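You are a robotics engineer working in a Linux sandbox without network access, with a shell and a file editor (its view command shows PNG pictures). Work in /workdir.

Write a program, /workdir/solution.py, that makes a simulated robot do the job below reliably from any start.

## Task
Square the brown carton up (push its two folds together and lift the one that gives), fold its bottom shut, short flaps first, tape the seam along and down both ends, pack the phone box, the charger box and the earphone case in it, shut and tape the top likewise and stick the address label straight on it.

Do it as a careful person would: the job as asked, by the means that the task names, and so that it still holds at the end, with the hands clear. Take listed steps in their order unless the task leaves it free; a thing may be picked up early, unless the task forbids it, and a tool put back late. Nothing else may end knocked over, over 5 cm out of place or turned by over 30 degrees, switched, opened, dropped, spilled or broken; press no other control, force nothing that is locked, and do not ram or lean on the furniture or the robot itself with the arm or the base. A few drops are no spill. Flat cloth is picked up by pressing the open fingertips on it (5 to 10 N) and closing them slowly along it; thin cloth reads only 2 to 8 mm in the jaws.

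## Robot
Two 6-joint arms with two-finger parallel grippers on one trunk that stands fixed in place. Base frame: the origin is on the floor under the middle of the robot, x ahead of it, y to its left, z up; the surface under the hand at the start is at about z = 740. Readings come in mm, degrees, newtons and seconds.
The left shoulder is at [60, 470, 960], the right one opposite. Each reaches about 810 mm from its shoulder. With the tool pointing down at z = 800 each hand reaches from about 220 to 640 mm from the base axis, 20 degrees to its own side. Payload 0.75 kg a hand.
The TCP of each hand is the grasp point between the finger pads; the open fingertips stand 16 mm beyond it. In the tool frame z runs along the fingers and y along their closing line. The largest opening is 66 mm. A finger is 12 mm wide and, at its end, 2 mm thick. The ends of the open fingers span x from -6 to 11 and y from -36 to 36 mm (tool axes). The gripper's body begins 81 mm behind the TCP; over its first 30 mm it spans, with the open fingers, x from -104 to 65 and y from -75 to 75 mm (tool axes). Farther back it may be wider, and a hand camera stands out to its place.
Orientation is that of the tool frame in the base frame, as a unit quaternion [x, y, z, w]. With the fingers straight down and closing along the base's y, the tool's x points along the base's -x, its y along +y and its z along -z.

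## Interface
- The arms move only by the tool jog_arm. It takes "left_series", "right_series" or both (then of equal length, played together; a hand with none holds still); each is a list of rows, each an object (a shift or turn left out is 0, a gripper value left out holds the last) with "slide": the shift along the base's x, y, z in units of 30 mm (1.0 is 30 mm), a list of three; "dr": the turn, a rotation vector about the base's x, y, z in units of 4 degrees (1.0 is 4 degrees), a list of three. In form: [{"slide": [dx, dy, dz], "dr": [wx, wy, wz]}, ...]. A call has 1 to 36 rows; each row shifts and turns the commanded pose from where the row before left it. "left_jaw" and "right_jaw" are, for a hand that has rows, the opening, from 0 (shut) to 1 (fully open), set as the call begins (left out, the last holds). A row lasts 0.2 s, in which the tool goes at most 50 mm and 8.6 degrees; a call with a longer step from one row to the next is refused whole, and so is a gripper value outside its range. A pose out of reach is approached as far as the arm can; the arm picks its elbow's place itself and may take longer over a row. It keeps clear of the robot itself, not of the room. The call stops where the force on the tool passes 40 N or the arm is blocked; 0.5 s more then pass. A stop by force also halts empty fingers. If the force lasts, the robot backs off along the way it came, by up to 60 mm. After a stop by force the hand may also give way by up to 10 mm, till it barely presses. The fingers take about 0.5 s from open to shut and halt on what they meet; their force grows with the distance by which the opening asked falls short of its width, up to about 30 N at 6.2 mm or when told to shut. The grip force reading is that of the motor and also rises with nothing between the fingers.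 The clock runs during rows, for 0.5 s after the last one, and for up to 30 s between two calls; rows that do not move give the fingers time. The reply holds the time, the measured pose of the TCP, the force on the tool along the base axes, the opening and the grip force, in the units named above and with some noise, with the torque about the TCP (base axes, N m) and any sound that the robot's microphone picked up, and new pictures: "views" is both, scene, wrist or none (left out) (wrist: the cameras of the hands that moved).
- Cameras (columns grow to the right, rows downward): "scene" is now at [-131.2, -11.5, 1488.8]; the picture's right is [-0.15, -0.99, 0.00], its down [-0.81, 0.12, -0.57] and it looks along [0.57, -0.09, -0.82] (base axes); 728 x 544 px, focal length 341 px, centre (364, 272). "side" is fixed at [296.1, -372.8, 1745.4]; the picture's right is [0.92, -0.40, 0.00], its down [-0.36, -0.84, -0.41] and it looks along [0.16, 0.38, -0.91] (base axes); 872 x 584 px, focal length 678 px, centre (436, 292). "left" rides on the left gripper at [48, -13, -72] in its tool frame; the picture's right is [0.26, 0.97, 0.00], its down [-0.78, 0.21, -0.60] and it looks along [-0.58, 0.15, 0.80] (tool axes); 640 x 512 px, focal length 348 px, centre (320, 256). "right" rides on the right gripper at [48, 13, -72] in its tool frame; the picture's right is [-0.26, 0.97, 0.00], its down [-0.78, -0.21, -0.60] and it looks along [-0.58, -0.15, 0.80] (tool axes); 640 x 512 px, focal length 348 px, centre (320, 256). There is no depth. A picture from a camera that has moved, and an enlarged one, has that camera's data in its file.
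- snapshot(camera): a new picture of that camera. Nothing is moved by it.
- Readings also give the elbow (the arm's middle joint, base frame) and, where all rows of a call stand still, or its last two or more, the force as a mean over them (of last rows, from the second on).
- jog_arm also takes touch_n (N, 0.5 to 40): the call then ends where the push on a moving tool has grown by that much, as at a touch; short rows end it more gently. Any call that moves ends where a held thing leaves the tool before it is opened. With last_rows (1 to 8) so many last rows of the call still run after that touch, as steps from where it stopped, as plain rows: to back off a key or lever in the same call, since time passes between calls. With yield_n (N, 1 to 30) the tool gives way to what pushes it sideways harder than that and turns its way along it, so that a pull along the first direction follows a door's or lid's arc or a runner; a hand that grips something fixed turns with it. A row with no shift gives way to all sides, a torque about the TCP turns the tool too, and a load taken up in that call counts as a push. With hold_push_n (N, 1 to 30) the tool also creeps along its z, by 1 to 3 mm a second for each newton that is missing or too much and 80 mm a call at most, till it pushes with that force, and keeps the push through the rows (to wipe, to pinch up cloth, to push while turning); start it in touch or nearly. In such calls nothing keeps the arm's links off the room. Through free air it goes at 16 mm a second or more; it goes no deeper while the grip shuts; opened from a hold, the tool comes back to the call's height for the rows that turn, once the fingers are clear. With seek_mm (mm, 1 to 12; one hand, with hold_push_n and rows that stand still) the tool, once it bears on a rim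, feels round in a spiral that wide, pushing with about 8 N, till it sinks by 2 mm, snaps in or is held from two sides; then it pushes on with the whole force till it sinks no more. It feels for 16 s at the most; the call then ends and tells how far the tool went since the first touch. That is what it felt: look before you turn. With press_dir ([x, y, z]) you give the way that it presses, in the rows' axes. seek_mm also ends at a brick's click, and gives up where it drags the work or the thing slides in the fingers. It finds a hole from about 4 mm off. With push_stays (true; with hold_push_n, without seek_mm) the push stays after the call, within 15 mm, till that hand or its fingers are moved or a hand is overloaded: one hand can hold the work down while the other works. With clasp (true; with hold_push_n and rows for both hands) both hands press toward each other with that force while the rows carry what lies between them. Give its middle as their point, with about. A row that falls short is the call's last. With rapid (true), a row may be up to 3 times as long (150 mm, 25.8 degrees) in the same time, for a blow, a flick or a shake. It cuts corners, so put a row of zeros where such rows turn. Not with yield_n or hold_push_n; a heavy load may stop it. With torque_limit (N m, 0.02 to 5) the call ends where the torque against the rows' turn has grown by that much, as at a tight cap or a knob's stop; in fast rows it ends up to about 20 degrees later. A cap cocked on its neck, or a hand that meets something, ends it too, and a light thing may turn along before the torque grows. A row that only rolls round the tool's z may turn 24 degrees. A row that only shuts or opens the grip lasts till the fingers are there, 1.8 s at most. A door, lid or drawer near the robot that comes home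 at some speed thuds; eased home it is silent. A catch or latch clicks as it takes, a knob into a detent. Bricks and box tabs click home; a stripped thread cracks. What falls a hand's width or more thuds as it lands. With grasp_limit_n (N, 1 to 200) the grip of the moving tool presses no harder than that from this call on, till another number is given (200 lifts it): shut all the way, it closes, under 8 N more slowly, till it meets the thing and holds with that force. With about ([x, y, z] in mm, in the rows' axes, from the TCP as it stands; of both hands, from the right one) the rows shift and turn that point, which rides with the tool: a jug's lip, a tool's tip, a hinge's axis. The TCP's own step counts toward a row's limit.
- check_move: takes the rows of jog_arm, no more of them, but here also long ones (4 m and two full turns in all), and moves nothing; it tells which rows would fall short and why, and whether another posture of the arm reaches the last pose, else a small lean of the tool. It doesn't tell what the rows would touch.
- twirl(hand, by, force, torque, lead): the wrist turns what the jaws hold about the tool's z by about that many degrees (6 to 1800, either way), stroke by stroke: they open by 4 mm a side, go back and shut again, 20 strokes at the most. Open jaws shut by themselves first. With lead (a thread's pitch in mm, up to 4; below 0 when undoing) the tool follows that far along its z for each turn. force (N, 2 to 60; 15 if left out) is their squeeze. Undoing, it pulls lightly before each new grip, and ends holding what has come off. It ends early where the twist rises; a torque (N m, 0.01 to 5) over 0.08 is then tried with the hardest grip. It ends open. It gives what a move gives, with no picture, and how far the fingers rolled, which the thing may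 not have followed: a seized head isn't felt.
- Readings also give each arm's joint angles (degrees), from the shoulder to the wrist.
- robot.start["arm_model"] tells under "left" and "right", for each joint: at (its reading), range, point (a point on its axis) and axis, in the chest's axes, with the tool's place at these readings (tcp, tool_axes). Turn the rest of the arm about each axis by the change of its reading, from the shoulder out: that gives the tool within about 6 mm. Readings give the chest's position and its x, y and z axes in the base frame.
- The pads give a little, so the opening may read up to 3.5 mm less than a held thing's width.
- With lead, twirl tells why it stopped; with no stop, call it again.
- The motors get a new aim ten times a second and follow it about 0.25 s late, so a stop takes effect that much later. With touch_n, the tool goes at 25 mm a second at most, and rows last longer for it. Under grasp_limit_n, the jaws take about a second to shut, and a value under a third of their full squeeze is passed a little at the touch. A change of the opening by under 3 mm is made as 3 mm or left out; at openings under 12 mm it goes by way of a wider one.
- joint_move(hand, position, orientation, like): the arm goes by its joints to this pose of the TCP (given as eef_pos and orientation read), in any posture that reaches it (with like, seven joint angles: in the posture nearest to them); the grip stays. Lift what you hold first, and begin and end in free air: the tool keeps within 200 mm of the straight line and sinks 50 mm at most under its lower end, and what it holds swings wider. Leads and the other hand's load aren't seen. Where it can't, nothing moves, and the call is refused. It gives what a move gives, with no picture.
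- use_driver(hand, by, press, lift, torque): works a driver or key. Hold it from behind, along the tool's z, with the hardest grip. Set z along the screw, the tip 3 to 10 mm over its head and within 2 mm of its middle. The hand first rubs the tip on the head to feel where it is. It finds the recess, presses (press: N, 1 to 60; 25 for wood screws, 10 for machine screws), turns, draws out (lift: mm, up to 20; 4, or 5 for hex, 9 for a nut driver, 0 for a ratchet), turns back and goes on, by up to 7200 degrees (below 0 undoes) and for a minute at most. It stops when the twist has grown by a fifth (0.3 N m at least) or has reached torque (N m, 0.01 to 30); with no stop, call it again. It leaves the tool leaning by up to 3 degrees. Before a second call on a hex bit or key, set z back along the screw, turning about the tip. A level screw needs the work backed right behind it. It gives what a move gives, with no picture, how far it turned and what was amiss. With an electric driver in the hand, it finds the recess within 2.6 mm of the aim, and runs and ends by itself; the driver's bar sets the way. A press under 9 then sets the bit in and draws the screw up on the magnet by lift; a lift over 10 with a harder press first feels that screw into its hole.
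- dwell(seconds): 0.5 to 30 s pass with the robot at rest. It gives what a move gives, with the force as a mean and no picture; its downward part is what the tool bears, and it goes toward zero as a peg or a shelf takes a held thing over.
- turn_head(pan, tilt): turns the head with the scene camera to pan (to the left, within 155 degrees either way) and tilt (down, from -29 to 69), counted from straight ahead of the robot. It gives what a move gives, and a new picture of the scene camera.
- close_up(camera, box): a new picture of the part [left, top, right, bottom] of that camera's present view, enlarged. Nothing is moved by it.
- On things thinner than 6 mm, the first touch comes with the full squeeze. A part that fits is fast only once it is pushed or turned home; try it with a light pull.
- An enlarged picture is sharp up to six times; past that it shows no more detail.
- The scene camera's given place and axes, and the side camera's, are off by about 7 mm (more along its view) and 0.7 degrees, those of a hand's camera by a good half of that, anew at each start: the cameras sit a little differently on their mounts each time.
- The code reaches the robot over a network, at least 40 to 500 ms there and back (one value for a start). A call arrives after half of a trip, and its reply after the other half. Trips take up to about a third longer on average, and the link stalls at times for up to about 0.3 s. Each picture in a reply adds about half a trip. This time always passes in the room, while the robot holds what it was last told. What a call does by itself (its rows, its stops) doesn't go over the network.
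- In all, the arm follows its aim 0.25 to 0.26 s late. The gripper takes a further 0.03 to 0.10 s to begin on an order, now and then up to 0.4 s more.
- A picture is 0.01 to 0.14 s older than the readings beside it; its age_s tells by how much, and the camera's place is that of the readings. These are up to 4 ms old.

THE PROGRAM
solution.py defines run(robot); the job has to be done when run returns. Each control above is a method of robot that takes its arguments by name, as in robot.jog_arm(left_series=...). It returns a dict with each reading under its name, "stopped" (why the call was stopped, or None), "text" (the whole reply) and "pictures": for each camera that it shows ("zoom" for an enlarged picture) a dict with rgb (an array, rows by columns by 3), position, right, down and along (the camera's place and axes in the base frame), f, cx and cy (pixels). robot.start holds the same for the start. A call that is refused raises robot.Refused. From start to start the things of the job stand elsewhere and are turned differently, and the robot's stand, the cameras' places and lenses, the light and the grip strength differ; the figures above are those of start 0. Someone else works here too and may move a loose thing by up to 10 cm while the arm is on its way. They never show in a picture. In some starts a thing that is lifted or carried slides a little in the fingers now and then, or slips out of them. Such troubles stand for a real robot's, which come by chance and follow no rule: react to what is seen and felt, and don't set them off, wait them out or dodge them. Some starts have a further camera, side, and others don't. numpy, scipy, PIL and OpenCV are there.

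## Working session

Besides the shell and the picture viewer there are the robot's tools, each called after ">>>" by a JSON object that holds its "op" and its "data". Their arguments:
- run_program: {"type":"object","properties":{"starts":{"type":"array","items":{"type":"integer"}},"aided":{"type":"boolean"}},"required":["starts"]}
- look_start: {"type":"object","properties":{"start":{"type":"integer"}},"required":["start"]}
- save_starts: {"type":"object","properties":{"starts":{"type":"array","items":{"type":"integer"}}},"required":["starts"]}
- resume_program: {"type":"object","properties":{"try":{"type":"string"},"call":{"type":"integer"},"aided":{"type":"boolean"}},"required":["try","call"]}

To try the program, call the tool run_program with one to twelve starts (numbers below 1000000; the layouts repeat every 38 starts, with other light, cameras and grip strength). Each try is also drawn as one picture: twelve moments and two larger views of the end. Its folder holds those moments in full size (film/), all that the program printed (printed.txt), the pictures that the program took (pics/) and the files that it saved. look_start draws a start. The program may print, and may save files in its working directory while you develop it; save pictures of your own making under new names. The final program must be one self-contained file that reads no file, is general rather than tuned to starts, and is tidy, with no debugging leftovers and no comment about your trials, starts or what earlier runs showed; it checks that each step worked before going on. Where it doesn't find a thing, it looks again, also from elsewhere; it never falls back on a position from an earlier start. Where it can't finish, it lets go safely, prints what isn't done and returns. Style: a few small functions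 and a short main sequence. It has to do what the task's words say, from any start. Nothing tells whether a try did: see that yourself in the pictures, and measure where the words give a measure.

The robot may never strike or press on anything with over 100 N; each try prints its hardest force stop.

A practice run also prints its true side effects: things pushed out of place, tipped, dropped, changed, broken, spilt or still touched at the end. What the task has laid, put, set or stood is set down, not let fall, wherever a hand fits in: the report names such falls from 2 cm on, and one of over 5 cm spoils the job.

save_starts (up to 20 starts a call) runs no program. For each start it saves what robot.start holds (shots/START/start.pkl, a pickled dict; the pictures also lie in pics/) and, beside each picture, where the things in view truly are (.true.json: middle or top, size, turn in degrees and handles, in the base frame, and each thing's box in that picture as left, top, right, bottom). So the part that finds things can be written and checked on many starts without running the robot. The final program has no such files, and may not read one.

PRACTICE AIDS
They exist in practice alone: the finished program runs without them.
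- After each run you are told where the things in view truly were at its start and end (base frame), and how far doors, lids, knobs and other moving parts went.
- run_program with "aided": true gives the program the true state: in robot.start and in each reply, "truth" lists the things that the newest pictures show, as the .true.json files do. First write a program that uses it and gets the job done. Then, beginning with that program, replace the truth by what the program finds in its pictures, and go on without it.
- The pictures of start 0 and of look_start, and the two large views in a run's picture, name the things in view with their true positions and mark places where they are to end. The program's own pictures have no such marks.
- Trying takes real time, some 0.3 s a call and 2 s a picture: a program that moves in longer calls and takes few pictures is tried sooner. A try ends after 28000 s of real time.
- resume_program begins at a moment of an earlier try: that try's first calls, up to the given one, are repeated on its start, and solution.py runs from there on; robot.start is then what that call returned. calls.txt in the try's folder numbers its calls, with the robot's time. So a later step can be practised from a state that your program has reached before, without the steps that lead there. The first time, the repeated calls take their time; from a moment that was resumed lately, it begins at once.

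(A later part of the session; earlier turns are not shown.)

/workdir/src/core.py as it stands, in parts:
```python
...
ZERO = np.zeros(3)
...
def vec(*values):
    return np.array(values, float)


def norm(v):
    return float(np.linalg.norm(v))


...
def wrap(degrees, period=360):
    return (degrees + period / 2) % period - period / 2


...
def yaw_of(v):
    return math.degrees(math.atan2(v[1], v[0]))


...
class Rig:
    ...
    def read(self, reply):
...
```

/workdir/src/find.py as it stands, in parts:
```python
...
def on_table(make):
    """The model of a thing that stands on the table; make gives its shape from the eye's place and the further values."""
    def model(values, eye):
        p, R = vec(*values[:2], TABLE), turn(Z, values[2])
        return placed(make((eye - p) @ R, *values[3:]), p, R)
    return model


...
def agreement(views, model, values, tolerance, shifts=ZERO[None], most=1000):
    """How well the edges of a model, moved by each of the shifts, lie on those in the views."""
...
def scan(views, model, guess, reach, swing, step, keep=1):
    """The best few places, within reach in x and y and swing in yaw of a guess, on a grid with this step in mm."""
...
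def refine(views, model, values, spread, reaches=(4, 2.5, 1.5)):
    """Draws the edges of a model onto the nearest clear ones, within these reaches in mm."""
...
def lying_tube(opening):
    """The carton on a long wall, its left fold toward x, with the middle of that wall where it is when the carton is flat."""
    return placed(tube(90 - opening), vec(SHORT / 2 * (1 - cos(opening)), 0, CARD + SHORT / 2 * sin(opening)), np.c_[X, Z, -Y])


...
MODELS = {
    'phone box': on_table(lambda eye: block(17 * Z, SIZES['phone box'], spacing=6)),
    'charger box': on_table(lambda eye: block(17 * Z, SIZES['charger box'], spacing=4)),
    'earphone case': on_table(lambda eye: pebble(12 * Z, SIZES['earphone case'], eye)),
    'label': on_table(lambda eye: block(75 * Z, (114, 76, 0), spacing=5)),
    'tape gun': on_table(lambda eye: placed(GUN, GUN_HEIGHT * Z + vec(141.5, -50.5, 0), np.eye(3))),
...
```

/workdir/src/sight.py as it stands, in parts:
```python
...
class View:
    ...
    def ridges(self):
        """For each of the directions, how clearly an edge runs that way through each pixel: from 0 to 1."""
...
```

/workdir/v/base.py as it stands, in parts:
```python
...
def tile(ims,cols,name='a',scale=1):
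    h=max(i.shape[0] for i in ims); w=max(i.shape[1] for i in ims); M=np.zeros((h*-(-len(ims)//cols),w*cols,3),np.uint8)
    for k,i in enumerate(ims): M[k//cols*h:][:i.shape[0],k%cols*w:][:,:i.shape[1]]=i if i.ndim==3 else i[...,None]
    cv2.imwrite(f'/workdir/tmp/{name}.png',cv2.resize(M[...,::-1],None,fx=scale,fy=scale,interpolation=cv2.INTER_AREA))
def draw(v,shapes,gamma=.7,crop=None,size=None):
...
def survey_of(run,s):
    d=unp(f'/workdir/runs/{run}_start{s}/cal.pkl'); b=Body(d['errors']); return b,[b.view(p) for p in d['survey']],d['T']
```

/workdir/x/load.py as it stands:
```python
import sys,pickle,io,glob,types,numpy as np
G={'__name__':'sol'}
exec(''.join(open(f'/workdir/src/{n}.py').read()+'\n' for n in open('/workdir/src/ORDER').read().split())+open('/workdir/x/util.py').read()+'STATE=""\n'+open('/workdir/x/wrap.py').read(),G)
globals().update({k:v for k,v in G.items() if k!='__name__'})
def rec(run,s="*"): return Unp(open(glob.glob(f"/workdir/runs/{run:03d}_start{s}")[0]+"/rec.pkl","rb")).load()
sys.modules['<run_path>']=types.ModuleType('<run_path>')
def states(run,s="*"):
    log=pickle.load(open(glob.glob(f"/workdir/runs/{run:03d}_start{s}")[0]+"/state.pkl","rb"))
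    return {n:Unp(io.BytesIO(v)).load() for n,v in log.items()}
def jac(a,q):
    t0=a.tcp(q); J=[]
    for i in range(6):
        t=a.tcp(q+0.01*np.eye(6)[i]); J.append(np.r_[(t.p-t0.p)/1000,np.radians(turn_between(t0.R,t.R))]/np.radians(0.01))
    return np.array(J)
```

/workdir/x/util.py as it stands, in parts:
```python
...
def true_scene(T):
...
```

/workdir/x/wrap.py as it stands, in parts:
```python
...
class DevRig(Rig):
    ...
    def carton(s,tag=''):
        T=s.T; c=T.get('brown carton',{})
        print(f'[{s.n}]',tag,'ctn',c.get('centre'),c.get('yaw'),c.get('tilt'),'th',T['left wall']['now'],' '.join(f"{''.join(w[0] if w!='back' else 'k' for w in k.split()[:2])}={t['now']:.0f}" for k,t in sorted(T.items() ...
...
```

>>> {"op": "run_program", "data": {"starts": [8,37,22,28,34,6,13,2,15], "aided": true}}

```text
start 8: the program ran to its end; ended at 145 s after 73 calls; force stops 0; side effects: none; picture: runs/106_start8/film.png
truly, at the start (base frame, mm): brown carton middle [512.0, -218.0, 742.0], turned -83.0 degrees; phone box middle [405.0, -26.0, 757.0], turned -9.0 degrees; brown carton inside top [470.0, -223.0, 818.0], turned -83.0 degrees; charger box middle [395.0, 120.0, 757.0], turned 35.0 degrees; earphone case middle [499.0, 131.0, 752.0], turned 18.0 degrees; address label middle [558.0, 1.0, 815.0], turned -78.0 degrees; brown carton left bottom flap middle [426.0, -193.0, 748.0], turned to 0.0 degrees (shut 90.0, open 0.0); yellow test lead middle [375.0, 287.0, 743.0]; brown carton front bottom flap middle [426.0, -228.0, 742.0], turned to 0.0 degrees (shut 90.0, open 0.0); label feeder middle [583.0, 7.0, 777.0], turned -78.0 degrees; brown carton back bottom flap middle [444.0, -377.0, 751.0], turned to 0.0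 degrees (shut 90.0, open 0.0); white test lead middle [480.0, 289.0, 742.0]; brown carton left wall middle [507.0, -183.0, 748.0], turned to 2.0 degrees (shut 90.0, open 0.0); brown carton back wall middle [529.0, -367.0, 751.0], turned to 178.0 degrees (shut 90.0, open 0.0); brown carton left top flap middle [589.0, -173.0, 748.0], turned to 0.0 degrees (shut 90.0, open 0.0); brown carton front top flap middle [597.0, -208.0, 742.0], turned to 0.0 degrees (shut 90.0, open 0.0)
truly, at the end (base frame, mm): brown carton middle [512.0, -218.0, 742.0], turned -83.0 degrees; phone box middle [405.0, -26.0, 757.0], turned -9.0 degrees; brown carton inside top [470.0, -223.0, 818.0], turned -83.0 degrees; charger box middle [395.0, 120.0, 757.0], turned 35.0 degrees; earphone case middle [499.0, 131.0, 752.0], turned 18.0 degrees; address label middle [558.0, 1.0, 815.0], turned -78.0 degrees; white test lead middle [480.0, 289.0, 742.0]; yellow test lead middle [375.0, 287.0, 743.0]; label feeder middle [583.0, 7.0, 777.0], turned -78.0 degrees; white usb plug middle [458.0, 432.0, 744.0], turned 0.0 degrees; white usb plug middle [502.0, 431.0, 744.0], turned 0.0 degrees; yellow banana plug middle [397.0, 434.0, 746.0], turned 0.0 degrees; yellow banana plug middle [353.0, 434.0, 746.0], turned 0.0 degrees; blue tape gun middle [489.0, -585.0, 769.0], turned -5.0 degrees; brown carton back bottom flap middle [444.0, -377.0, 751.0], turned to 0.0 degrees (shut 90.0, open 0.0); bench meter middle [650.0, 550.0, 790.0], turned -90.0 degrees
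truly, parts that move: brown carton left bottom flap turns from 90 (shut) to 0 (open) degrees: 0 at the start, 0 to 0 on the way, 0 at the end; brown carton front bottom flap turns from 90 (shut) to 0 (open) degrees: 0 at the start, 0 to 0 on the way, 0 at the end; brown carton back bottom flap turns from 90 (shut) to 0 (open) degrees: 0 at the start, 0 to 0 on the way, 0 at the end; brown carton left wall turns from 90 (shut) to 0 (open) degrees: 2 at the start, 2 to 2 on the way, 2 at the end; brown carton back wall turns from 90 (shut) to 0 (open) degrees: 178 at the start, 178 to 178 on the way, 178 at the end; brown carton left top flap turns from 90 (shut) to 0 (open) degrees: 0 at the start, 0 to 0 on the way, 0 at the end; brown carton front top flap turns from 90 (shut) to 0 (open) degrees: 0 at the start, 0 to 0 on the way, 0 at the end; brown carton back top flap turns from 90 (shut) to 0 (open) degrees: 0 at the start, 0 to 0 on the way, 0 at the end
cal 0.03 5144 0.032 0.93

start 37: the program ran to its end; ended at 157 s after 74 calls; force stops 0; side effects: none; picture: runs/106_start37/film.png
truly, at the start (base frame, mm): brown carton middle [380.0, -246.0, 742.0], turned 7.0 degrees; phone box middle [378.0, 0.0, 757.0], turned -73.0 degrees; brown carton inside top [385.0, -288.0, 818.0], turned 7.0 degrees; charger box middle [358.0, 125.0, 757.0], turned -104.0 degrees; earphone case middle [489.0, 41.0, 752.0], turned -140.0 degrees; address label middle [620.0, 63.0, 815.0], turned -99.0 degrees; brown carton left bottom flap middle [355.0, -332.0, 748.0], turned to 0.0 degrees (shut 90.0, open 0.0); brown carton left wall middle [345.0, -250.0, 748.0], turned to 2.0 degrees (shut 90.0, open 0.0); brown carton front bottom flap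 middle [390.0, -331.0, 742.0], turned to 0.0 degrees (shut 90.0, open 0.0); brown carton left top flap middle [335.0, -168.0, 748.0], turned to 0.0 degrees (shut 90.0, open 0.0); brown carton front top flap middle [370.0, -160.0, 742.0], turned to 0.0 degrees (shut 90.0, open 0.0); brown carton back top flap middle [519.0, -142.0, 751.0], turned to 0.0 degrees (shut 90.0, open 0.0); brown carton back bottom flap middle [539.0, -314.0, 751.0], turned to 0.0 degrees (shut 90.0, open 0.0); brown carton back wall middle [529.0, -228.0, 751.0], turned to 178.0 degrees (shut 90.0, open 0.0); yellow test lead middle [325.0, 286.0, 743.0]; label feeder middle [646.0, 59.0, 777.0], turned -99.0 degrees
truly, at the end (base frame, mm): phone box middle [378.0, 0.0, 757.0], turned -73.0 degrees; brown carton inside top [385.0, -288.0, 818.0], turned 7.0 degrees; charger box middle [358.0, 125.0, 757.0], turned -104.0 degrees; earphone case middle [489.0, 41.0, 752.0], turned -140.0 degrees; address label middle [620.0, 63.0, 815.0], turned -99.0 degrees; white test lead middle [430.0, 289.0, 742.0]; label feeder middle [646.0, 59.0, 777.0], turned -99.0 degrees; yellow test lead middle [325.0, 286.0, 743.0]; brown carton back top flap middle [519.0, -142.0, 751.0], turned to 0.0 degrees (shut 90.0, open 0.0); brown carton right top flap middle [554.0, -142.0, 744.0], turned to -0.0 degrees (shut 90.0, open 0.0); brown carton front top flap middle [370.0, -160.0, 742.0], turned to 0.0 degrees (shut 90.0, open 0.0); brown carton left top flap middle [335.0, -168.0, 748.0], turned to 0.0 degrees (shut 90.0, open 0.0); blue tape gun middle [428.0, -560.0, 769.0], turned 3.0 degrees; brown carton back wall middle [529.0, -228.0, 751.0], turned to 178.0 degrees (shut 90.0, open 0.0);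 white usb plug middle [452.0, 431.0, 744.0], turned 0.0 degrees; white usb plug middle [408.0, 431.0, 744.0], turned 0.0 degrees
truly, parts that move: brown carton left bottom flap turns from 90 (shut) to 0 (open) degrees: 0 at the start, 0 to 0 on the way, 0 at the end; brown carton left wall turns from 90 (shut) to 0 (open) degrees: 2 at the start, 2 to 2 on the way, 2 at the end; brown carton front bottom flap turns from 90 (shut) to 0 (open) degrees: 0 at the start, 0 to 0 on the way, 0 at the end; brown carton left top flap turns from 90 (shut) to 0 (open) degrees: 0 at the start, 0 to 0 on the way, 0 at the end; brown carton front top flap turns from 90 (shut) to 0 (open) degrees: 0 at the start, 0 to 0 on the way, 0 at the end; brown carton back top flap turns from 90 (shut) to 0 (open) degrees: 0 at the start, 0 to 0 on the way, 0 at the end; brown carton back bottom flap turns from 90 (shut) to 0 (open) degrees: 0 at the start, 0 to 0 on the way, 0 at the end; brown carton back wall turns from 90 (shut) to 0 (open) degrees: 178 at the start, 178 to 178 on the way, 178 at the end
cal 0.03 5244 0.046 0.94

start 22: the program ran to its end; ended at 151 s after 73 calls; force stops 0; side effects: none; picture: runs/106_start22/film.png
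truly, at the start (base frame, mm): brown carton middle [430.0, -195.0, 742.0], turned -90.0 degrees; phone box middle [374.0, 99.0, 757.0], turned -13.0 degrees; brown carton inside top [388.0, -195.0, 818.0], turned -90.0 degrees; charger box middle [511.0, 106.0, 757.0], turned 5.0 degrees; earphone case middle [399.0, -17.0, 752.0], turned 113.0 degrees; address label middle [585.0, 30.0, 815.0], turned -90.0 degrees; brown carton back bottom flap middle [344.0, -345.0, 751.0], turned to 0.0 degrees (shut 90.0, open 0.0); brown carton back wall middle [430.0, -345.0, 751.0], turned to 178.0 degrees (shut 90.0, open 0.0); brown carton front bottom flap middle [344.0, -195.0, 742.0], turned to 0.0 degrees (shut 90.0, open 0.0); brown carton left bottom flap middle [348.0, -160.0, 748.0], turned to 0.0 degrees (shut 90.0, open 0.0); brown carton left wall middle [430.0, -160.0, 748.0], turned to 2.0 degrees (shut 90.0, open 0.0); brown carton back top flap middle [516.0, -345.0, 751.0], turned to 0.0 degrees (shut 90.0, open 0.0); brown carton front top flap middle [516.0, -195.0, 742.0], turned to 0.0 degrees (shut 90.0, open 0.0); brown carton left top flap middle [512.0, -160.0, 748.0], turned to 0.0 degrees (shut 90.0, open 0.0); yellow test lead middle [325.0, 286.0, 743.0]; white test lead middle [430.0, 289.0, 742.0]
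truly, at the end (base frame, mm): brown carton middle [430.0, -195.0, 742.0], turned -90.0 degrees; phone box middle [374.0, 99.0, 757.0], turned -13.0 degrees; brown carton inside top [388.0, -195.0, 818.0], turned -90.0 degrees; charger box middle [511.0, 106.0, 757.0], turned 5.0 degrees; earphone case middle [399.0, -17.0, 752.0], turned 113.0 degrees; address label middle [585.0, 30.0, 815.0], turned -90.0 degrees; yellow test lead middle [325.0, 286.0, 743.0]; white test lead middle [430.0, 289.0, 742.0]; brown carton left bottom flap middle [348.0, -160.0, 748.0], turned to 0.0 degrees (shut 90.0, open 0.0); yellow banana plug middle [303.0, 433.0, 746.0], turned 0.0 degrees; brown carton left wall middle [430.0, -160.0, 748.0], turned to 2.0 degrees (shut 90.0, open 0.0); yellow banana plug middle [347.0, 433.0, 746.0], turned 0.0 degrees; label feeder middle [611.0, 30.0, 777.0], turned -90.0 degrees; brown carton front bottom flap middle [344.0, -195.0, 742.0], turned to 0.0 degrees (shut 90.0, open 0.0); white usb plug middle [408.0, 431.0, 744.0], turned 0.0 degrees; brown carton right bottom flap middle [348.0, -380.0, 744.0], turned to -0.0 degrees (shut 90.0, open 0.0)
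truly, parts that move: brown carton back bottom flap turns from 90 (shut) to 0 (open) degrees: 0 at the start, 0 to 0 on the way, 0 at the end; brown carton back wall turns from 90 (shut) to 0 (open) degrees: 178 at the start, 178 to 178 on the way, 178 at the end; brown carton front bottom flap turns from 90 (shut) to 0 (open) degrees: 0 at the start, 0 to 0 on the way, 0 at the end; brown carton left bottom flap turns from 90 (shut) to 0 (open) degrees: 0 at the start, 0 to 0 on the way, 0 at the end; brown carton left wall turns from 90 (shut) to 0 (open) degrees: 2 at the start, 2 to 2 on the way, 2 at the end; brown carton back top flap turns from 90 (shut) to 0 (open) degrees: 0 at the start, 0 to 0 on the way, 0 at the end; brown carton front top flap turns from 90 (shut) to 0 (open) degrees: 0 at the start, 0 to 0 on the way, 0 at the end; brown carton left top flap turns from 90 (shut) to 0 (open) degrees: 0 at the start, 0 to 0 on the way, 0 at the end
cal 0.03 6541 0.036 0.94

start 28: the program ran to its end; ended at 161 s after 70 calls; force stops 0; side effects: none; picture: runs/106_start28/film.png
truly, at the start (base frame, mm): brown carton middle [353.0, -135.0, 742.0], turned -77.0 degrees; phone box middle [362.0, 214.0, 757.0], turned 176.0 degrees; brown carton inside top [312.0, -144.0, 818.0], turned -77.0 degrees; charger box middle [518.0, 89.0, 757.0], turned 166.0 degrees; earphone case middle [521.0, -24.0, 752.0], turned -119.0 degrees; address label middle [617.0, 109.0, 815.0], turned -72.0 degrees; brown carton left wall middle [345.0, -100.0, 748.0], turned to 2.0 degrees (shut 90.0, open 0.0); brown carton back wall middle [386.0, -281.0, 751.0], turned to 178.0 degrees (shut 90.0, open 0.0); brown carton front top flap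 middle [437.0, -116.0, 742.0], turned to 0.0 degrees (shut 90.0, open 0.0); brown carton left top flap middle [426.0, -82.0, 748.0], turned to 0.0 degrees (shut 90.0, open 0.0); brown carton back top flap middle [470.0, -262.0, 751.0], turned to 0.0 degrees (shut 90.0, open 0.0); brown carton front bottom flap middle [269.0, -154.0, 742.0], turned to 0.0 degrees (shut 90.0, open 0.0); brown carton left bottom flap middle [265.0, -119.0, 748.0], turned to 0.0 degrees (shut 90.0, open 0.0); brown carton back bottom flap middle [302.0, -300.0, 751.0], turned to 0.0 degrees (shut 90.0, open 0.0); blue tape gun middle [492.0, -484.0, 769.0], turned 8.0 degrees; yellow test lead middle [325.0, 387.0, 743.0]
truly, at the end (base frame, mm): phone box middle [362.0, 214.0, 757.0], turned 176.0 degrees; brown carton inside top [312.0, -144.0, 818.0], turned -77.0 degrees; charger box middle [518.0, 89.0, 757.0], turned 166.0 degrees; earphone case middle [521.0, -24.0, 752.0], turned -119.0 degrees; address label middle [617.0, 109.0, 815.0], turned -72.0 degrees; yellow test lead middle [325.0, 387.0, 743.0]; white test lead middle [430.0, 389.0, 742.0]; yellow banana plug middle [303.0, 534.0, 746.0], turned 0.0 degrees; yellow banana plug middle [347.0, 534.0, 746.0], turned 0.0 degrees; brown carton left wall middle [345.0, -100.0, 748.0], turned to 2.0 degrees (shut 90.0, open 0.0); brown carton left top flap middle [426.0, -82.0, 748.0], turned to 0.0 degrees (shut 90.0, open 0.0); brown carton left bottom flap middle [265.0, -119.0, 748.0], turned to 0.0 degrees (shut 90.0, open 0.0); white usb plug middle [452.0, 531.0, 744.0], turned 0.0 degrees; brown carton right bottom flap middle [313.0, -333.0, 744.0], turned to -0.0 degrees (shut 90.0, open 0.0); label feeder middle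 [642.0, 118.0, 777.0], turned -72.0 degrees; brown carton front top flap middle [437.0, -116.0, 742.0], turned to 0.0 degrees (shut 90.0, open 0.0)
truly, parts that move: brown carton left wall turns from 90 (shut) to 0 (open) degrees: 2 at the start, 2 to 2 on the way, 2 at the end; brown carton back wall turns from 90 (shut) to 0 (open) degrees: 178 at the start, 178 to 178 on the way, 178 at the end; brown carton front top flap turns from 90 (shut) to 0 (open) degrees: 0 at the start, 0 to 0 on the way, 0 at the end; brown carton left top flap turns from 90 (shut) to 0 (open) degrees: 0 at the start, 0 to 0 on the way, 0 at the end; brown carton back top flap turns from 90 (shut) to 0 (open) degrees: 0 at the start, 0 to 0 on the way, 0 at the end; brown carton front bottom flap turns from 90 (shut) to 0 (open) degrees: 0 at the start, 0 to 0 on the way, 0 at the end; brown carton left bottom flap turns from 90 (shut) to 0 (open) degrees: 0 at the start, 0 to 0 on the way, 0 at the end; brown carton back bottom flap turns from 90 (shut) to 0 (open) degrees: 0 at the start, 0 to 0 on the way, 0 at the end
cal 0.04 4136 0.032 0.91

start 34: the program ran to its end; ended at 150 s after 67 calls; force stops 0; side effects: none; picture: runs/106_start34/film.png
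truly, at the start (base frame, mm): brown carton middle [430.0, -195.0, 742.0], turned -90.0 degrees; phone box middle [320.0, 30.0, 757.0], turned -88.0 degrees; brown carton inside top [388.0, -195.0, 818.0], turned -90.0 degrees; charger box middle [433.0, 0.0, 757.0], turned -85.0 degrees; earphone case middle [607.0, -78.0, 752.0], turned 124.0 degrees; address label middle [585.0, 30.0, 815.0], turned -90.0 degrees; brown carton left bottom flap middle [348.0, -160.0, 748.0], turned to 0.0 degrees (shut 90.0, open 0.0); brown carton front bottom flap middle [344.0, -195.0, 742.0], turned to 0.0 degrees (shut 90.0, open 0.0); brown carton left wall middle [430.0, -160.0, 748.0], turned to 2.0 degrees (shut 90.0, open 0.0); brown carton back bottom flap middle [344.0, -345.0, 751.0], turned to 0.0 degrees (shut 90.0, open 0.0); brown carton back wall middle [430.0, -345.0, 751.0], turned to 178.0 degrees (shut 90.0, open 0.0); brown carton left top flap middle [512.0, -160.0, 748.0], turned to 0.0 degrees (shut 90.0, open 0.0); brown carton front top flap middle [516.0, -195.0, 742.0], turned to 0.0 degrees (shut 90.0, open 0.0); brown carton back top flap middle [516.0, -345.0, 751.0], turned to 0.0 degrees (shut 90.0, open 0.0); yellow test lead middle [325.0, 287.0, 743.0]; white test lead middle [430.0, 289.0, 742.0]
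truly, at the end (base frame, mm): brown carton middle [430.0, -195.0, 742.0], turned -90.0 degrees; phone box middle [320.0, 30.0, 757.0], turned -88.0 degrees; brown carton inside top [388.0, -195.0, 818.0], turned -90.0 degrees; charger box middle [433.0, 0.0, 757.0], turned -85.0 degrees; earphone case middle [607.0, -78.0, 752.0], turned 124.0 degrees; address label middle [585.0, 30.0, 815.0], turned -90.0 degrees; brown carton left bottom flap middle [348.0, -160.0, 748.0], turned to 0.0 degrees (shut 90.0, open 0.0); brown carton left wall middle [430.0, -160.0, 748.0], turned to 2.0 degrees (shut 90.0, open 0.0); brown carton front bottom flap middle [344.0, -195.0, 742.0], turned to 0.0 degrees (shut 90.0, open 0.0); brown carton left top flap middle [512.0, -160.0, 748.0], turned to 0.0 degrees (shut 90.0, open 0.0); brown carton front top flap middle [516.0, -195.0, 742.0], turned to 0.0 degrees (shut 90.0, open 0.0); label feeder middle [611.0, 30.0, 777.0], turned -90.0 degrees; brown carton back bottom flap middle [344.0, -345.0, 751.0], turned to 0.0 degrees (shut 90.0, open 0.0); brown carton back wall middle [430.0, -345.0, 751.0], turned to 178.0 degrees (shut 90.0, open 0.0); yellow test lead middle [325.0, 287.0, 743.0]; brown carton back top flap middle [516.0, -345.0, 751.0], turned to 0.0 degrees (shut 90.0, open 0.0)
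truly, parts that move: brown carton left bottom flap turns from 90 (shut) to 0 (open) degrees: 0 at the start, 0 to 0 on the way, 0 at the end; brown carton front bottom flap turns from 90 (shut) to 0 (open) degrees: 0 at the start, 0 to 0 on the way, 0 at the end; brown carton left wall turns from 90 (shut) to 0 (open) degrees: 2 at the start, 2 to 2 on the way, 2 at the end; brown carton back bottom flap turns from 90 (shut) to 0 (open) degrees: 0 at the start, 0 to 0 on the way, 0 at the end; brown carton back wall turns from 90 (shut) to 0 (open) degrees: 178 at the start, 178 to 178 on the way, 178 at the end; brown carton left top flap turns from 90 (shut) to 0 (open) degrees: 0 at the start, 0 to 0 on the way, 0 at the end; brown carton front top flap turns from 90 (shut) to 0 (open) degrees: 0 at the start, 0 to 0 on the way, 0 at the end; brown carton back top flap turns from 90 (shut) to 0 (open) degrees: 0 at the start, 0 to 0 on the way, 0 at the end
cal 0.03 4942 0.038 0.91
TEXT 67 right hand out of reach, approached as far as the arm can: row 16 (row 16: the arm would meet the other arm; short by 40.0 mm and 5.0 degrees)
Traceback (most recent call last):
  File "solution.py", line 1562, in main
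    b.swing({gr.arm:gr.arm.raised(shifted(pose_for(gr),70*gr.good.along),100)}); ex[k]=[look(b,gr.arm.camera),look_at(b,b.head,good.centre,120)]
    ~~~~~~~^^^^^^^^^^^^^^^^^^^^^^^^^^^^^^^^^^^^^^^^^^^^^^^^^^^^^^^^^^^^^^^^^^^^
  File "solution.py", line 312, in swing
    self.play({arm: [(route[min(row, len(route) - 1)], ZERO) for row in range(rows)] for arm, route in routes.items()}, jaws)
    ~~~~~~~~~^^^^^^^^^^^^^^^^^^^^^^^^^^^^^^^^^^^^^^^^^^^^^^^^^^^^^^^^^^^^^^^^^^^^^^^^^^^^^^^^^^^^^^^^^^^^^^^^^^^^^^^^^^^^^^^^
  File "solution.py", line 1590, in play
    Rig.play(s,*a,**k); s.snap()
    ~~~~~~~~^^^^^^^^^^
  File "solution.py", line 331, in play
    raise Trouble(reply['stopped'] or 'an arm was in its own way or the other one\'s')
<run_path>.Trouble: an arm was in its own way or the other one's
[67] end L[364.  -8. 860.] lag[-1.  2. -4.] F[-3.  6.  1.] w66 R[363. -94. 887.] lag[0. 0. 0.] F[-7. -7.  0.] w66

start 6: the program ran to its end; ended at 143 s after 73 calls; force stops 0; side effects: none; picture: runs/106_start6/film.png
truly, at the start (base frame, mm): phone box middle [396.0, 95.0, 757.0], turned 29.0 degrees; brown carton inside top [288.0, -143.0, 818.0], turned -74.0 degrees; charger box middle [507.0, -89.0, 757.0], turned 143.0 degrees; earphone case middle [361.0, 210.0, 752.0], turned -65.0 degrees; address label middle [585.0, 89.0, 815.0], turned -86.0 degrees; brown carton back wall middle [369.0, -276.0, 751.0], turned to 178.0 degrees (shut 90.0, open 0.0); label feeder middle [611.0, 91.0, 777.0], turned -86.0 degrees; brown carton back bottom flap middle [286.0, -299.0, 751.0], turned to 0.0 degrees (shut 90.0, open 0.0); brown carton back top flap middle [452.0, -252.0, 751.0], turned to 0.0 degrees (shut 90.0, open 0.0); brown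 carton left top flap middle [399.0, -75.0, 748.0], turned to 0.0 degrees (shut 90.0, open 0.0); brown carton left wall middle [319.0, -97.0, 748.0], turned to 2.0 degrees (shut 90.0, open 0.0); brown carton front bottom flap middle [246.0, -155.0, 742.0], turned to 0.0 degrees (shut 90.0, open 0.0); brown carton front top flap middle [412.0, -108.0, 742.0], turned to 0.0 degrees (shut 90.0, open 0.0); brown carton left bottom flap middle [240.0, -120.0, 748.0], turned to 0.0 degrees (shut 90.0, open 0.0); white test lead middle [380.0, 389.0, 742.0]; yellow test lead middle [275.0, 387.0, 743.0]
truly, at the end (base frame, mm): phone box middle [396.0, 95.0, 757.0], turned 29.0 degrees; brown carton inside top [288.0, -143.0, 818.0], turned -74.0 degrees; charger box middle [507.0, -89.0, 757.0], turned 143.0 degrees; earphone case middle [361.0, 210.0, 752.0], turned -65.0 degrees; address label middle [585.0, 89.0, 815.0], turned -86.0 degrees; yellow test lead middle [275.0, 387.0, 743.0]; white test lead middle [380.0, 389.0, 742.0]; brown carton left top flap middle [399.0, -75.0, 748.0], turned to 0.0 degrees (shut 90.0, open 0.0); brown carton left wall middle [319.0, -97.0, 748.0], turned to 2.0 degrees (shut 90.0, open 0.0); brown carton left bottom flap middle [240.0, -120.0, 748.0], turned to 0.0 degrees (shut 90.0, open 0.0); brown carton front top flap middle [412.0, -108.0, 742.0], turned to 0.0 degrees (shut 90.0, open 0.0); label feeder middle [611.0, 91.0, 777.0], turned -86.0 degrees; brown carton front bottom flap middle [246.0, -155.0, 742.0], turned to 0.0 degrees (shut 90.0, open 0.0); blue tape gun middle [417.0, -451.0, 769.0], turned 7.0 degrees; yellow banana plug middle [297.0, 534.0, 746.0], turned 0.0 degrees; yellow banana plug middle [253.0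, 534.0, 746.0], turned 0.0 degrees
truly, parts that move: brown carton back wall turns from 90 (shut) to 0 (open) degrees: 178 at the start, 178 to 178 on the way, 178 at the end; brown carton back bottom flap turns from 90 (shut) to 0 (open) degrees: 0 at the start, 0 to 0 on the way, 0 at the end; brown carton back top flap turns from 90 (shut) to 0 (open) degrees: 0 at the start, 0 to 0 on the way, 0 at the end; brown carton left top flap turns from 90 (shut) to 0 (open) degrees: 0 at the start, 0 to 0 on the way, 0 at the end; brown carton left wall turns from 90 (shut) to 0 (open) degrees: 2 at the start, 2 to 2 on the way, 2 at the end; brown carton front bottom flap turns from 90 (shut) to 0 (open) degrees: 0 at the start, 0 to 0 on the way, 0 at the end; brown carton front top flap turns from 90 (shut) to 0 (open) degrees: 0 at the start, 0 to 0 on the way, 0 at the end; brown carton left bottom flap turns from 90 (shut) to 0 (open) degrees: 0 at the start, 0 to 0 on the way, 0 at the end
cal 0.03 4986 0.032 0.94

start 13: the program ran to its end; ended at 149 s after 72 calls; force stops 0; side effects: none; picture: runs/106_start13/film.png
truly, at the start (base frame, mm): brown carton middle [396.0, -171.0, 742.0], turned -106.0 degrees; phone box middle [314.0, 112.0, 757.0], turned 102.0 degrees; brown carton inside top [356.0, -160.0, 818.0], turned -106.0 degrees; charger box middle [349.0, 233.0, 757.0], turned 100.0 degrees; earphone case middle [421.0, 101.0, 752.0], turned -113.0 degrees; address label middle [561.0, 189.0, 815.0], turned -114.0 degrees; brown carton left wall middle [406.0, -137.0, 748.0], turned to 2.0 degrees (shut 90.0, open 0.0); brown carton front bottom flap middle [313.0, -148.0, 742.0], turned to 0.0 degrees (shut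 90.0, open 0.0); brown carton left bottom flap middle [326.0, -115.0, 748.0], turned to 0.0 degrees (shut 90.0, open 0.0); brown carton back wall middle [356.0, -315.0, 751.0], turned to 178.0 degrees (shut 90.0, open 0.0); label feeder middle [584.0, 178.0, 777.0], turned -114.0 degrees; brown carton back bottom flap middle [273.0, -292.0, 751.0], turned to 0.0 degrees (shut 90.0, open 0.0); brown carton left top flap middle [485.0, -159.0, 748.0], turned to 0.0 degrees (shut 90.0, open 0.0); brown carton front top flap middle [480.0, -194.0, 742.0], turned to 0.0 degrees (shut 90.0, open 0.0); yellow test lead middle [325.0, 387.0, 743.0]; brown carton back top flap middle [439.0, -339.0, 751.0], turned to 0.0 degrees (shut 90.0, open 0.0)
truly, at the end (base frame, mm): brown carton middle [396.0, -171.0, 742.0], turned -106.0 degrees; phone box middle [314.0, 112.0, 757.0], turned 102.0 degrees; brown carton inside top [356.0, -160.0, 818.0], turned -106.0 degrees; charger box middle [349.0, 233.0, 757.0], turned 100.0 degrees; earphone case middle [421.0, 101.0, 752.0], turned -113.0 degrees; address label middle [561.0, 189.0, 815.0], turned -114.0 degrees; label feeder middle [584.0, 178.0, 777.0], turned -114.0 degrees; brown carton left bottom flap middle [326.0, -115.0, 748.0], turned to 0.0 degrees (shut 90.0, open 0.0); yellow test lead middle [325.0, 387.0, 743.0]; white test lead middle [430.0, 389.0, 742.0]; brown carton left wall middle [406.0, -137.0, 748.0], turned to 2.0 degrees (shut 90.0, open 0.0); brown carton front bottom flap middle [313.0, -148.0, 742.0], turned to 0.0 degrees (shut 90.0, open 0.0); brown carton left top flap middle [485.0, -159.0, 748.0], turned to 0.0 degrees (shut 90.0, open 0.0); brown carton front top flap middle [480.0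, -194.0, 742.0], turned to 0.0 degrees (shut 90.0, open 0.0); brown carton right wall middle [347.0, -349.0, 744.0], turned to 2.0 degrees (shut 90.0, open 0.0); brown carton right bottom flap middle [267.0, -327.0, 744.0], turned to -0.0 degrees (shut 90.0, open 0.0)
truly, parts that move: brown carton left wall turns from 90 (shut) to 0 (open) degrees: 2 at the start, 2 to 2 on the way, 2 at the end; brown carton front bottom flap turns from 90 (shut) to 0 (open) degrees: 0 at the start, 0 to 0 on the way, 0 at the end; brown carton left bottom flap turns from 90 (shut) to 0 (open) degrees: 0 at the start, 0 to 0 on the way, 0 at the end; brown carton back wall turns from 90 (shut) to 0 (open) degrees: 178 at the start, 178 to 178 on the way, 178 at the end; brown carton back bottom flap turns from 90 (shut) to 0 (open) degrees: 0 at the start, 0 to 0 on the way, 0 at the end; brown carton left top flap turns from 90 (shut) to 0 (open) degrees: 0 at the start, 0 to 0 on the way, 0 at the end; brown carton front top flap turns from 90 (shut) to 0 (open) degrees: 0 at the start, 0 to 0 on the way, 0 at the end; brown carton back top flap turns from 90 (shut) to 0 (open) degrees: 0 at the start, 0 to 0 on the way, 0 at the end
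cal 0.03 6229 0.033 0.93

start 2: the program ran to its end; ended at 135 s after 73 calls; force stops 0; side effects: none; picture: runs/106_start2/film.png
truly, at the start (base frame, mm): brown carton middle [352.0, -118.0, 742.0], turned -75.0 degrees; phone box middle [354.0, 132.0, 757.0], turned -112.0 degrees; brown carton inside top [312.0, -129.0, 818.0], turned -75.0 degrees; charger box middle [511.0, 186.0, 757.0], turned -168.0 degrees; earphone case middle [473.0, 65.0, 752.0], turned 96.0 degrees; address label middle [629.0, 101.0, 815.0], turned -61.0 degrees; brown carton left bottom flap middle [264.0, -106.0, 748.0], turned to 0.0 degrees (shut 90.0, open 0.0); brown carton front bottom flap middle [269.0, -141.0, 742.0], turned to 0.0 degrees (shut 90.0, open 0.0); brown carton left wall middle [343.0, -84.0, 748.0], turned to 2.0 degrees (shut 90.0, open 0.0); brown carton left top flap middle [423.0, -63.0, 748.0], turned to 0.0 degrees (shut 90.0, open 0.0); brown carton back bottom flap middle [307.0, -285.0, 751.0], turned to 0.0 degrees (shut 90.0, open 0.0); brown carton front top flap middle [436.0, -96.0, 742.0], turned to 0.0 degrees (shut 90.0, open 0.0); brown carton back wall middle [391.0, -263.0, 751.0], turned to 178.0 degrees (shut 90.0, open 0.0); yellow test lead middle [325.0, 386.0, 743.0]; brown carton back top flap middle [474.0, -241.0, 751.0], turned to 0.0 degrees (shut 90.0, open 0.0); white test lead middle [430.0, 389.0, 742.0]
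truly, at the end (base frame, mm): brown carton middle [352.0, -118.0, 742.0], turned -75.0 degrees; phone box middle [354.0, 132.0, 757.0], turned -112.0 degrees; brown carton inside top [312.0, -129.0, 818.0], turned -75.0 degrees; charger box middle [511.0, 186.0, 757.0], turned -168.0 degrees; earphone case middle [473.0, 65.0, 752.0], turned 96.0 degrees; address label middle [629.0, 101.0, 815.0], turned -61.0 degrees; brown carton left top flap middle [423.0, -63.0, 748.0], turned to 0.0 degrees (shut 90.0, open 0.0); brown carton left wall middle [343.0, -84.0, 748.0], turned to 2.0 degrees (shut 90.0, open 0.0); brown carton front top flap middle [436.0, -96.0, 742.0], turned to 0.0 degrees (shut 90.0, open 0.0); brown carton left bottom flap middle [264.0, -106.0, 748.0], turned to 0.0 degrees (shut 90.0, open 0.0); brown carton front bottom flap middle [269.0, -141.0, 742.0], turned to 0.0 degrees (shut 90.0, open 0.0); label feeder middle [651.0, 114.0, 777.0], turned -61.0 degrees; brown carton back top flap middle [474.0, -241.0, 751.0], turned to 0.0 degrees (shut 90.0, open 0.0); brown carton back wall middle [391.0, -263.0, 751.0], turned to 178.0 degrees (shut 90.0, open 0.0); white test lead middle [430.0, 389.0, 742.0]; yellow test lead middle [325.0, 386.0, 743.0]
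truly, parts that move: brown carton left bottom flap turns from 90 (shut) to 0 (open) degrees: 0 at the start, 0 to 0 on the way, 0 at the end; brown carton front bottom flap turns from 90 (shut) to 0 (open) degrees: 0 at the start, 0 to 0 on the way, 0 at the end; brown carton left wall turns from 90 (shut) to 0 (open) degrees: 2 at the start, 2 to 2 on the way, 2 at the end; brown carton left top flap turns from 90 (shut) to 0 (open) degrees: 0 at the start, 0 to 0 on the way, 0 at the end; brown carton back bottom flap turns from 90 (shut) to 0 (open) degrees: 0 at the start, 0 to 0 on the way, 0 at the end; brown carton front top flap turns from 90 (shut) to 0 (open) degrees: 0 at the start, 0 to 0 on the way, 0 at the end; brown carton back wall turns from 90 (shut) to 0 (open) degrees: 178 at the start, 178 to 178 on the way, 178 at the end; brown carton back top flap turns from 90 (shut) to 0 (open) degrees: 0 at the start, 0 to 0 on the way, 0 at the end
cal 0.03 5434 0.03 0.94

start 15: the program ran to its end; ended at 143 s after 72 calls; force stops 0; side effects: none; picture: runs/106_start15/film.png
truly, at the start (base frame, mm): phone box middle [309.0, 155.0, 757.0], turned -82.0 degrees; brown carton inside top [460.0, -73.0, 818.0], turned -155.0 degrees; charger box middle [494.0, 137.0, 757.0], turned 31.0 degrees; earphone case middle [297.0, 31.0, 752.0], turned 95.0 degrees; address label middle [590.0, 89.0, 815.0], turned -87.0 degrees; brown carton back wall middle [342.0, -174.0, 751.0], turned to 178.0 degrees (shut 90.0, open 0.0); brown carton back bottom flap middle [305.0, -96.0, 751.0], turned to 0.0 degrees (shut 90.0, open 0.0); brown carton back top flap middle [378.0, -253.0, 751.0], turned to 0.0 degrees (shut 90.0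, open 0.0); brown carton left wall middle [509.0, -96.0, 748.0], turned to 2.0 degrees (shut 90.0, open 0.0); brown carton front bottom flap middle [441.0, -33.0, 742.0], turned to 0.0 degrees (shut 90.0, open 0.0); brown carton front top flap middle [514.0, -189.0, 742.0], turned to 0.0 degrees (shut 90.0, open 0.0); brown carton left bottom flap middle [475.0, -21.0, 748.0], turned to 0.0 degrees (shut 90.0, open 0.0); brown carton left top flap middle [544.0, -171.0, 748.0], turned to 0.0 degrees (shut 90.0, open 0.0); label feeder middle [616.0, 90.0, 777.0], turned -87.0 degrees; white test lead middle [430.0, 389.0, 742.0]; yellow test lead middle [325.0, 386.0, 743.0]
truly, at the end (base frame, mm): phone box middle [309.0, 155.0, 757.0], turned -82.0 degrees; brown carton inside top [460.0, -73.0, 818.0], turned -155.0 degrees; charger box middle [494.0, 137.0, 757.0], turned 31.0 degrees; earphone case middle [297.0, 31.0, 752.0], turned 95.0 degrees; address label middle [590.0, 89.0, 815.0], turned -87.0 degrees; brown carton back bottom flap middle [305.0, -96.0, 751.0], turned to 0.0 degrees (shut 90.0, open 0.0); brown carton right bottom flap middle [275.0, -114.0, 744.0], turned to -0.0 degrees (shut 90.0, open 0.0); brown carton front bottom flap middle [441.0, -33.0, 742.0], turned to 0.0 degrees (shut 90.0, open 0.0); brown carton back wall middle [342.0, -174.0, 751.0], turned to 178.0 degrees (shut 90.0, open 0.0); brown carton left bottom flap middle [475.0, -21.0, 748.0], turned to 0.0 degrees (shut 90.0, open 0.0); brown carton left wall middle [509.0, -96.0, 748.0], turned to 2.0 degrees (shut 90.0, open 0.0); brown carton right top flap middle [345.0, -264.0, 744.0], turned to -0.0 degrees (shut 90.0, open 0.0); brown carton back top flap middle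 [378.0, -253.0, 751.0], turned to 0.0 degrees (shut 90.0, open 0.0); brown carton front top flap middle [514.0, -189.0, 742.0], turned to 0.0 degrees (shut 90.0, open 0.0); blue tape gun middle [471.0, -460.0, 769.0], turned -5.0 degrees; brown carton left top flap middle [544.0, -171.0, 748.0], turned to 0.0 degrees (shut 90.0, open 0.0)
truly, parts that move: brown carton back wall turns from 90 (shut) to 0 (open) degrees: 178 at the start, 178 to 178 on the way, 178 at the end; brown carton back bottom flap turns from 90 (shut) to 0 (open) degrees: 0 at the start, 0 to 0 on the way, 0 at the end; brown carton back top flap turns from 90 (shut) to 0 (open) degrees: 0 at the start, 0 to 0 on the way, 0 at the end; brown carton left wall turns from 90 (shut) to 0 (open) degrees: 2 at the start, 2 to 2 on the way, 2 at the end; brown carton front bottom flap turns from 90 (shut) to 0 (open) degrees: 0 at the start, 0 to 0 on the way, 0 at the end; brown carton front top flap turns from 90 (shut) to 0 (open) degrees: 0 at the start, 0 to 0 on the way, 0 at the end; brown carton left bottom flap turns from 90 (shut) to 0 (open) degrees: 0 at the start, 0 to 0 on the way, 0 at the end; brown carton left top flap turns from 90 (shut) to 0 (open) degrees: 0 at the start, 0 to 0 on the way, 0 at the end
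cal 0.03 5601 0.033 0.95
```

```bash
cd /workdir; cat > v/t.py <<'E'
exec(open('/workdir/v/base.py').read())
SS=[8,37,22,28,6,13,2,15]
ims=[]
for s in SS:
    b,V,T=survey_of(106,s); ims.append(cv2.resize(draw(V[1],[],gamma=1),None,fx=.5,fy=.5,interpolation=cv2.INTER_AREA))
    class B: pass
    B.T=T; sc=true_scene(T); out=[]
    jobs=[(k,MODELS[k],[V[1]],vec(470,80,0),(210,200),90,7,(*sc.goods[k].centre[:2],yaw_of(sc.goods[k].along))) for k in sc.goods]
    jobs+=[('label',MODELS['label'],[V[1]],vec(600,110,0),(130,160),50,7,(*sc.feeder[1].centre[:2],yaw_of(sc.feeder[1].along)))]
    jobs+=[('gun',MODELS['tape gun'],[V[3]],vec(490,-500,0),(130,130),35,7,(*T['blue tape gun']['centre'][:2],T['blue tape gun']['yaw']))]
    jobs+=[('flat',on_table(lambda eye:lying_tube(2)),[V[2]],vec(430,-150,90),(150,170),95,10,(*sc.carton.centre[:2],yaw_of(sc.carton.along)))]
    t=time.time()
    for k,model,vs,g,r,sw,step,true in jobs:
        found=[scan(vs,model,x,(step,step),5,3)[0] for x in scan(vs,model,g,r,sw,step,6)]
        ms=sorted((refine(vs,model,x,vec(10,10,5)) for x in found),key=lambda m:-m.score); m=ms[0]; e=m.values-true; e[2]=wrap(e[2],360 if k in('gun','flat') else 180)
        sec=[x.score for x in ms if norm(x.values[:2]-m.values[:2])>15]
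        out.append(f'{k[:4]} {e.round().astype(int)} {m.score*100:.0f}/{max(sec,default=0)*100:.0f}')
    print(s,*out,f'{time.time()-t:.0f}s')
tile(ims,4)
E
python3 v/t.py
```

```text
8 char [ 0 -2  0] 43/26 phon [ 1 -1  0] 51/31 earp [ 2 -1  3] 37/26 labe [ 1 -2 -1] 58/35 gun [ 1 -1 -2] 34/26 flat [-75  -8   0] 16/13 6s
37 char [3 3 0] 50/25 phon [3 4 0] 54/18 earp [ 2  2 18] 22/18 labe [ 68 199  20] 20/20 gun [3 1 1] 30/25 flat [ 3  2 -1] 23/11 6s
22 char [-4 -6  0] 49/35 phon [-4 -5  0] 56/15 earp [-5 -4 -3] 35/18 labe [-5 -7 -1] 61/29 gun [-11  -4   1] 32/24 flat [-8 -5 -1] 22/13 6s
28 char [-2 -2  0] 45/20 phon [-1 -1  0] 48/27 earp [-2 -1  5] 42/20 labe [-3 -2  0] 57/39 gun [-2  0  2] 27/25 flat [0 0 0] 18/16 6s
6 char [ 3 -1  0] 51/16 phon [ 3 -1  0] 48/19 earp [ 3 -1 -1] 38/23 labe [4 0 0] 55/25 gun [ 5  1 -2] 35/26 flat [ 3 -1  0] 25/11 6s
13 char [ 2 -4  0] 51/21 phon [ 0 -4  0] 57/31 earp [ 1 -5  4] 38/16 labe [ 0 -7 -1] 60/17 gun [-7 -3 -2] 33/27 flat [-4 -5  0] 29/15 7s
2 char [-176  -84  -34] 29/24 phon [-3 -2 -1] 57/18 earp [-2 -1  1] 38/16 labe [20 11  0] 41/39 gun [-3 -2  2] 28/26 flat [-4 -2  0] 22/16 6s
15 char [ 6  0 -1] 50/27 phon [ 5 -1  0] 53/14 earp [ 5 -1  0] 49/18 labe [ 6 -1 -1] 56/19 gun [ 6 -2  3] 28/25 flat [4 0 0] 21/11 6s
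```

View /workdir/tmp/a.png

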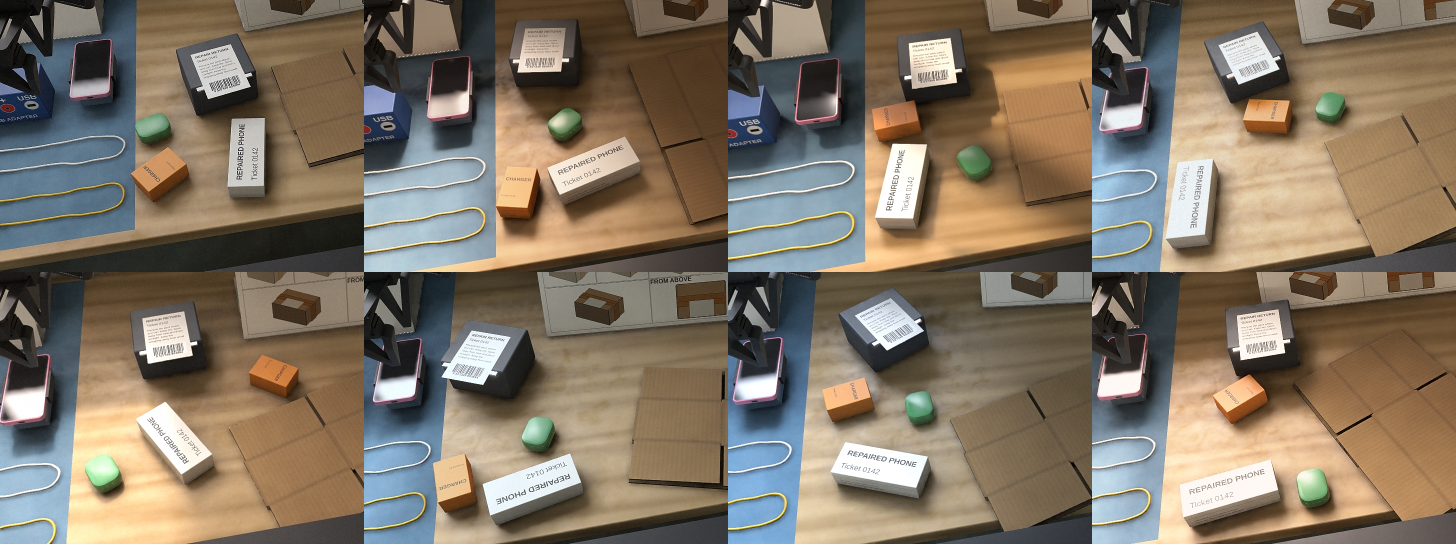

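```bash
cd /workdir; cat > v/t.py <<'E'
exec(open('/workdir/v/base.py').read())
ims=[]; F=on_table(lambda eye:lying_tube(2))
for s in (8,28):
    b,V,T=survey_of(106,s); sc=true_scene(T); x=vec(*sc.carton.centre[:2],yaw_of(sc.carton.along)); m=refine([V[2]],F,x,vec(10,10,5)); print(m,x,[agreement([V[2]],F,m.values+d,10,most=100).round(2) for d in (ZERO,-76*X,76*X)])
    ims+=[draw(V[2],[(F,m.values)],gamma=1),np.uint8(V[2].ridges.max(0)*255)]
tile(ims,2)
E
python3 v/t.py
```

```text
Match(values=array([ 520.17, -293.27,   96.79]), score=np.float64(0.11872406005859375)) [ 519.98 -292.54   96.91] [array([0.49]), array([0.11]), array([0.14])]
Match(values=array([ 368.85, -207.74,  102.71]), score=np.float64(0.20867238725934711)) [ 369.57 -207.82  102.65] [array([0.41]), array([0.04]), array([0.04])]
```

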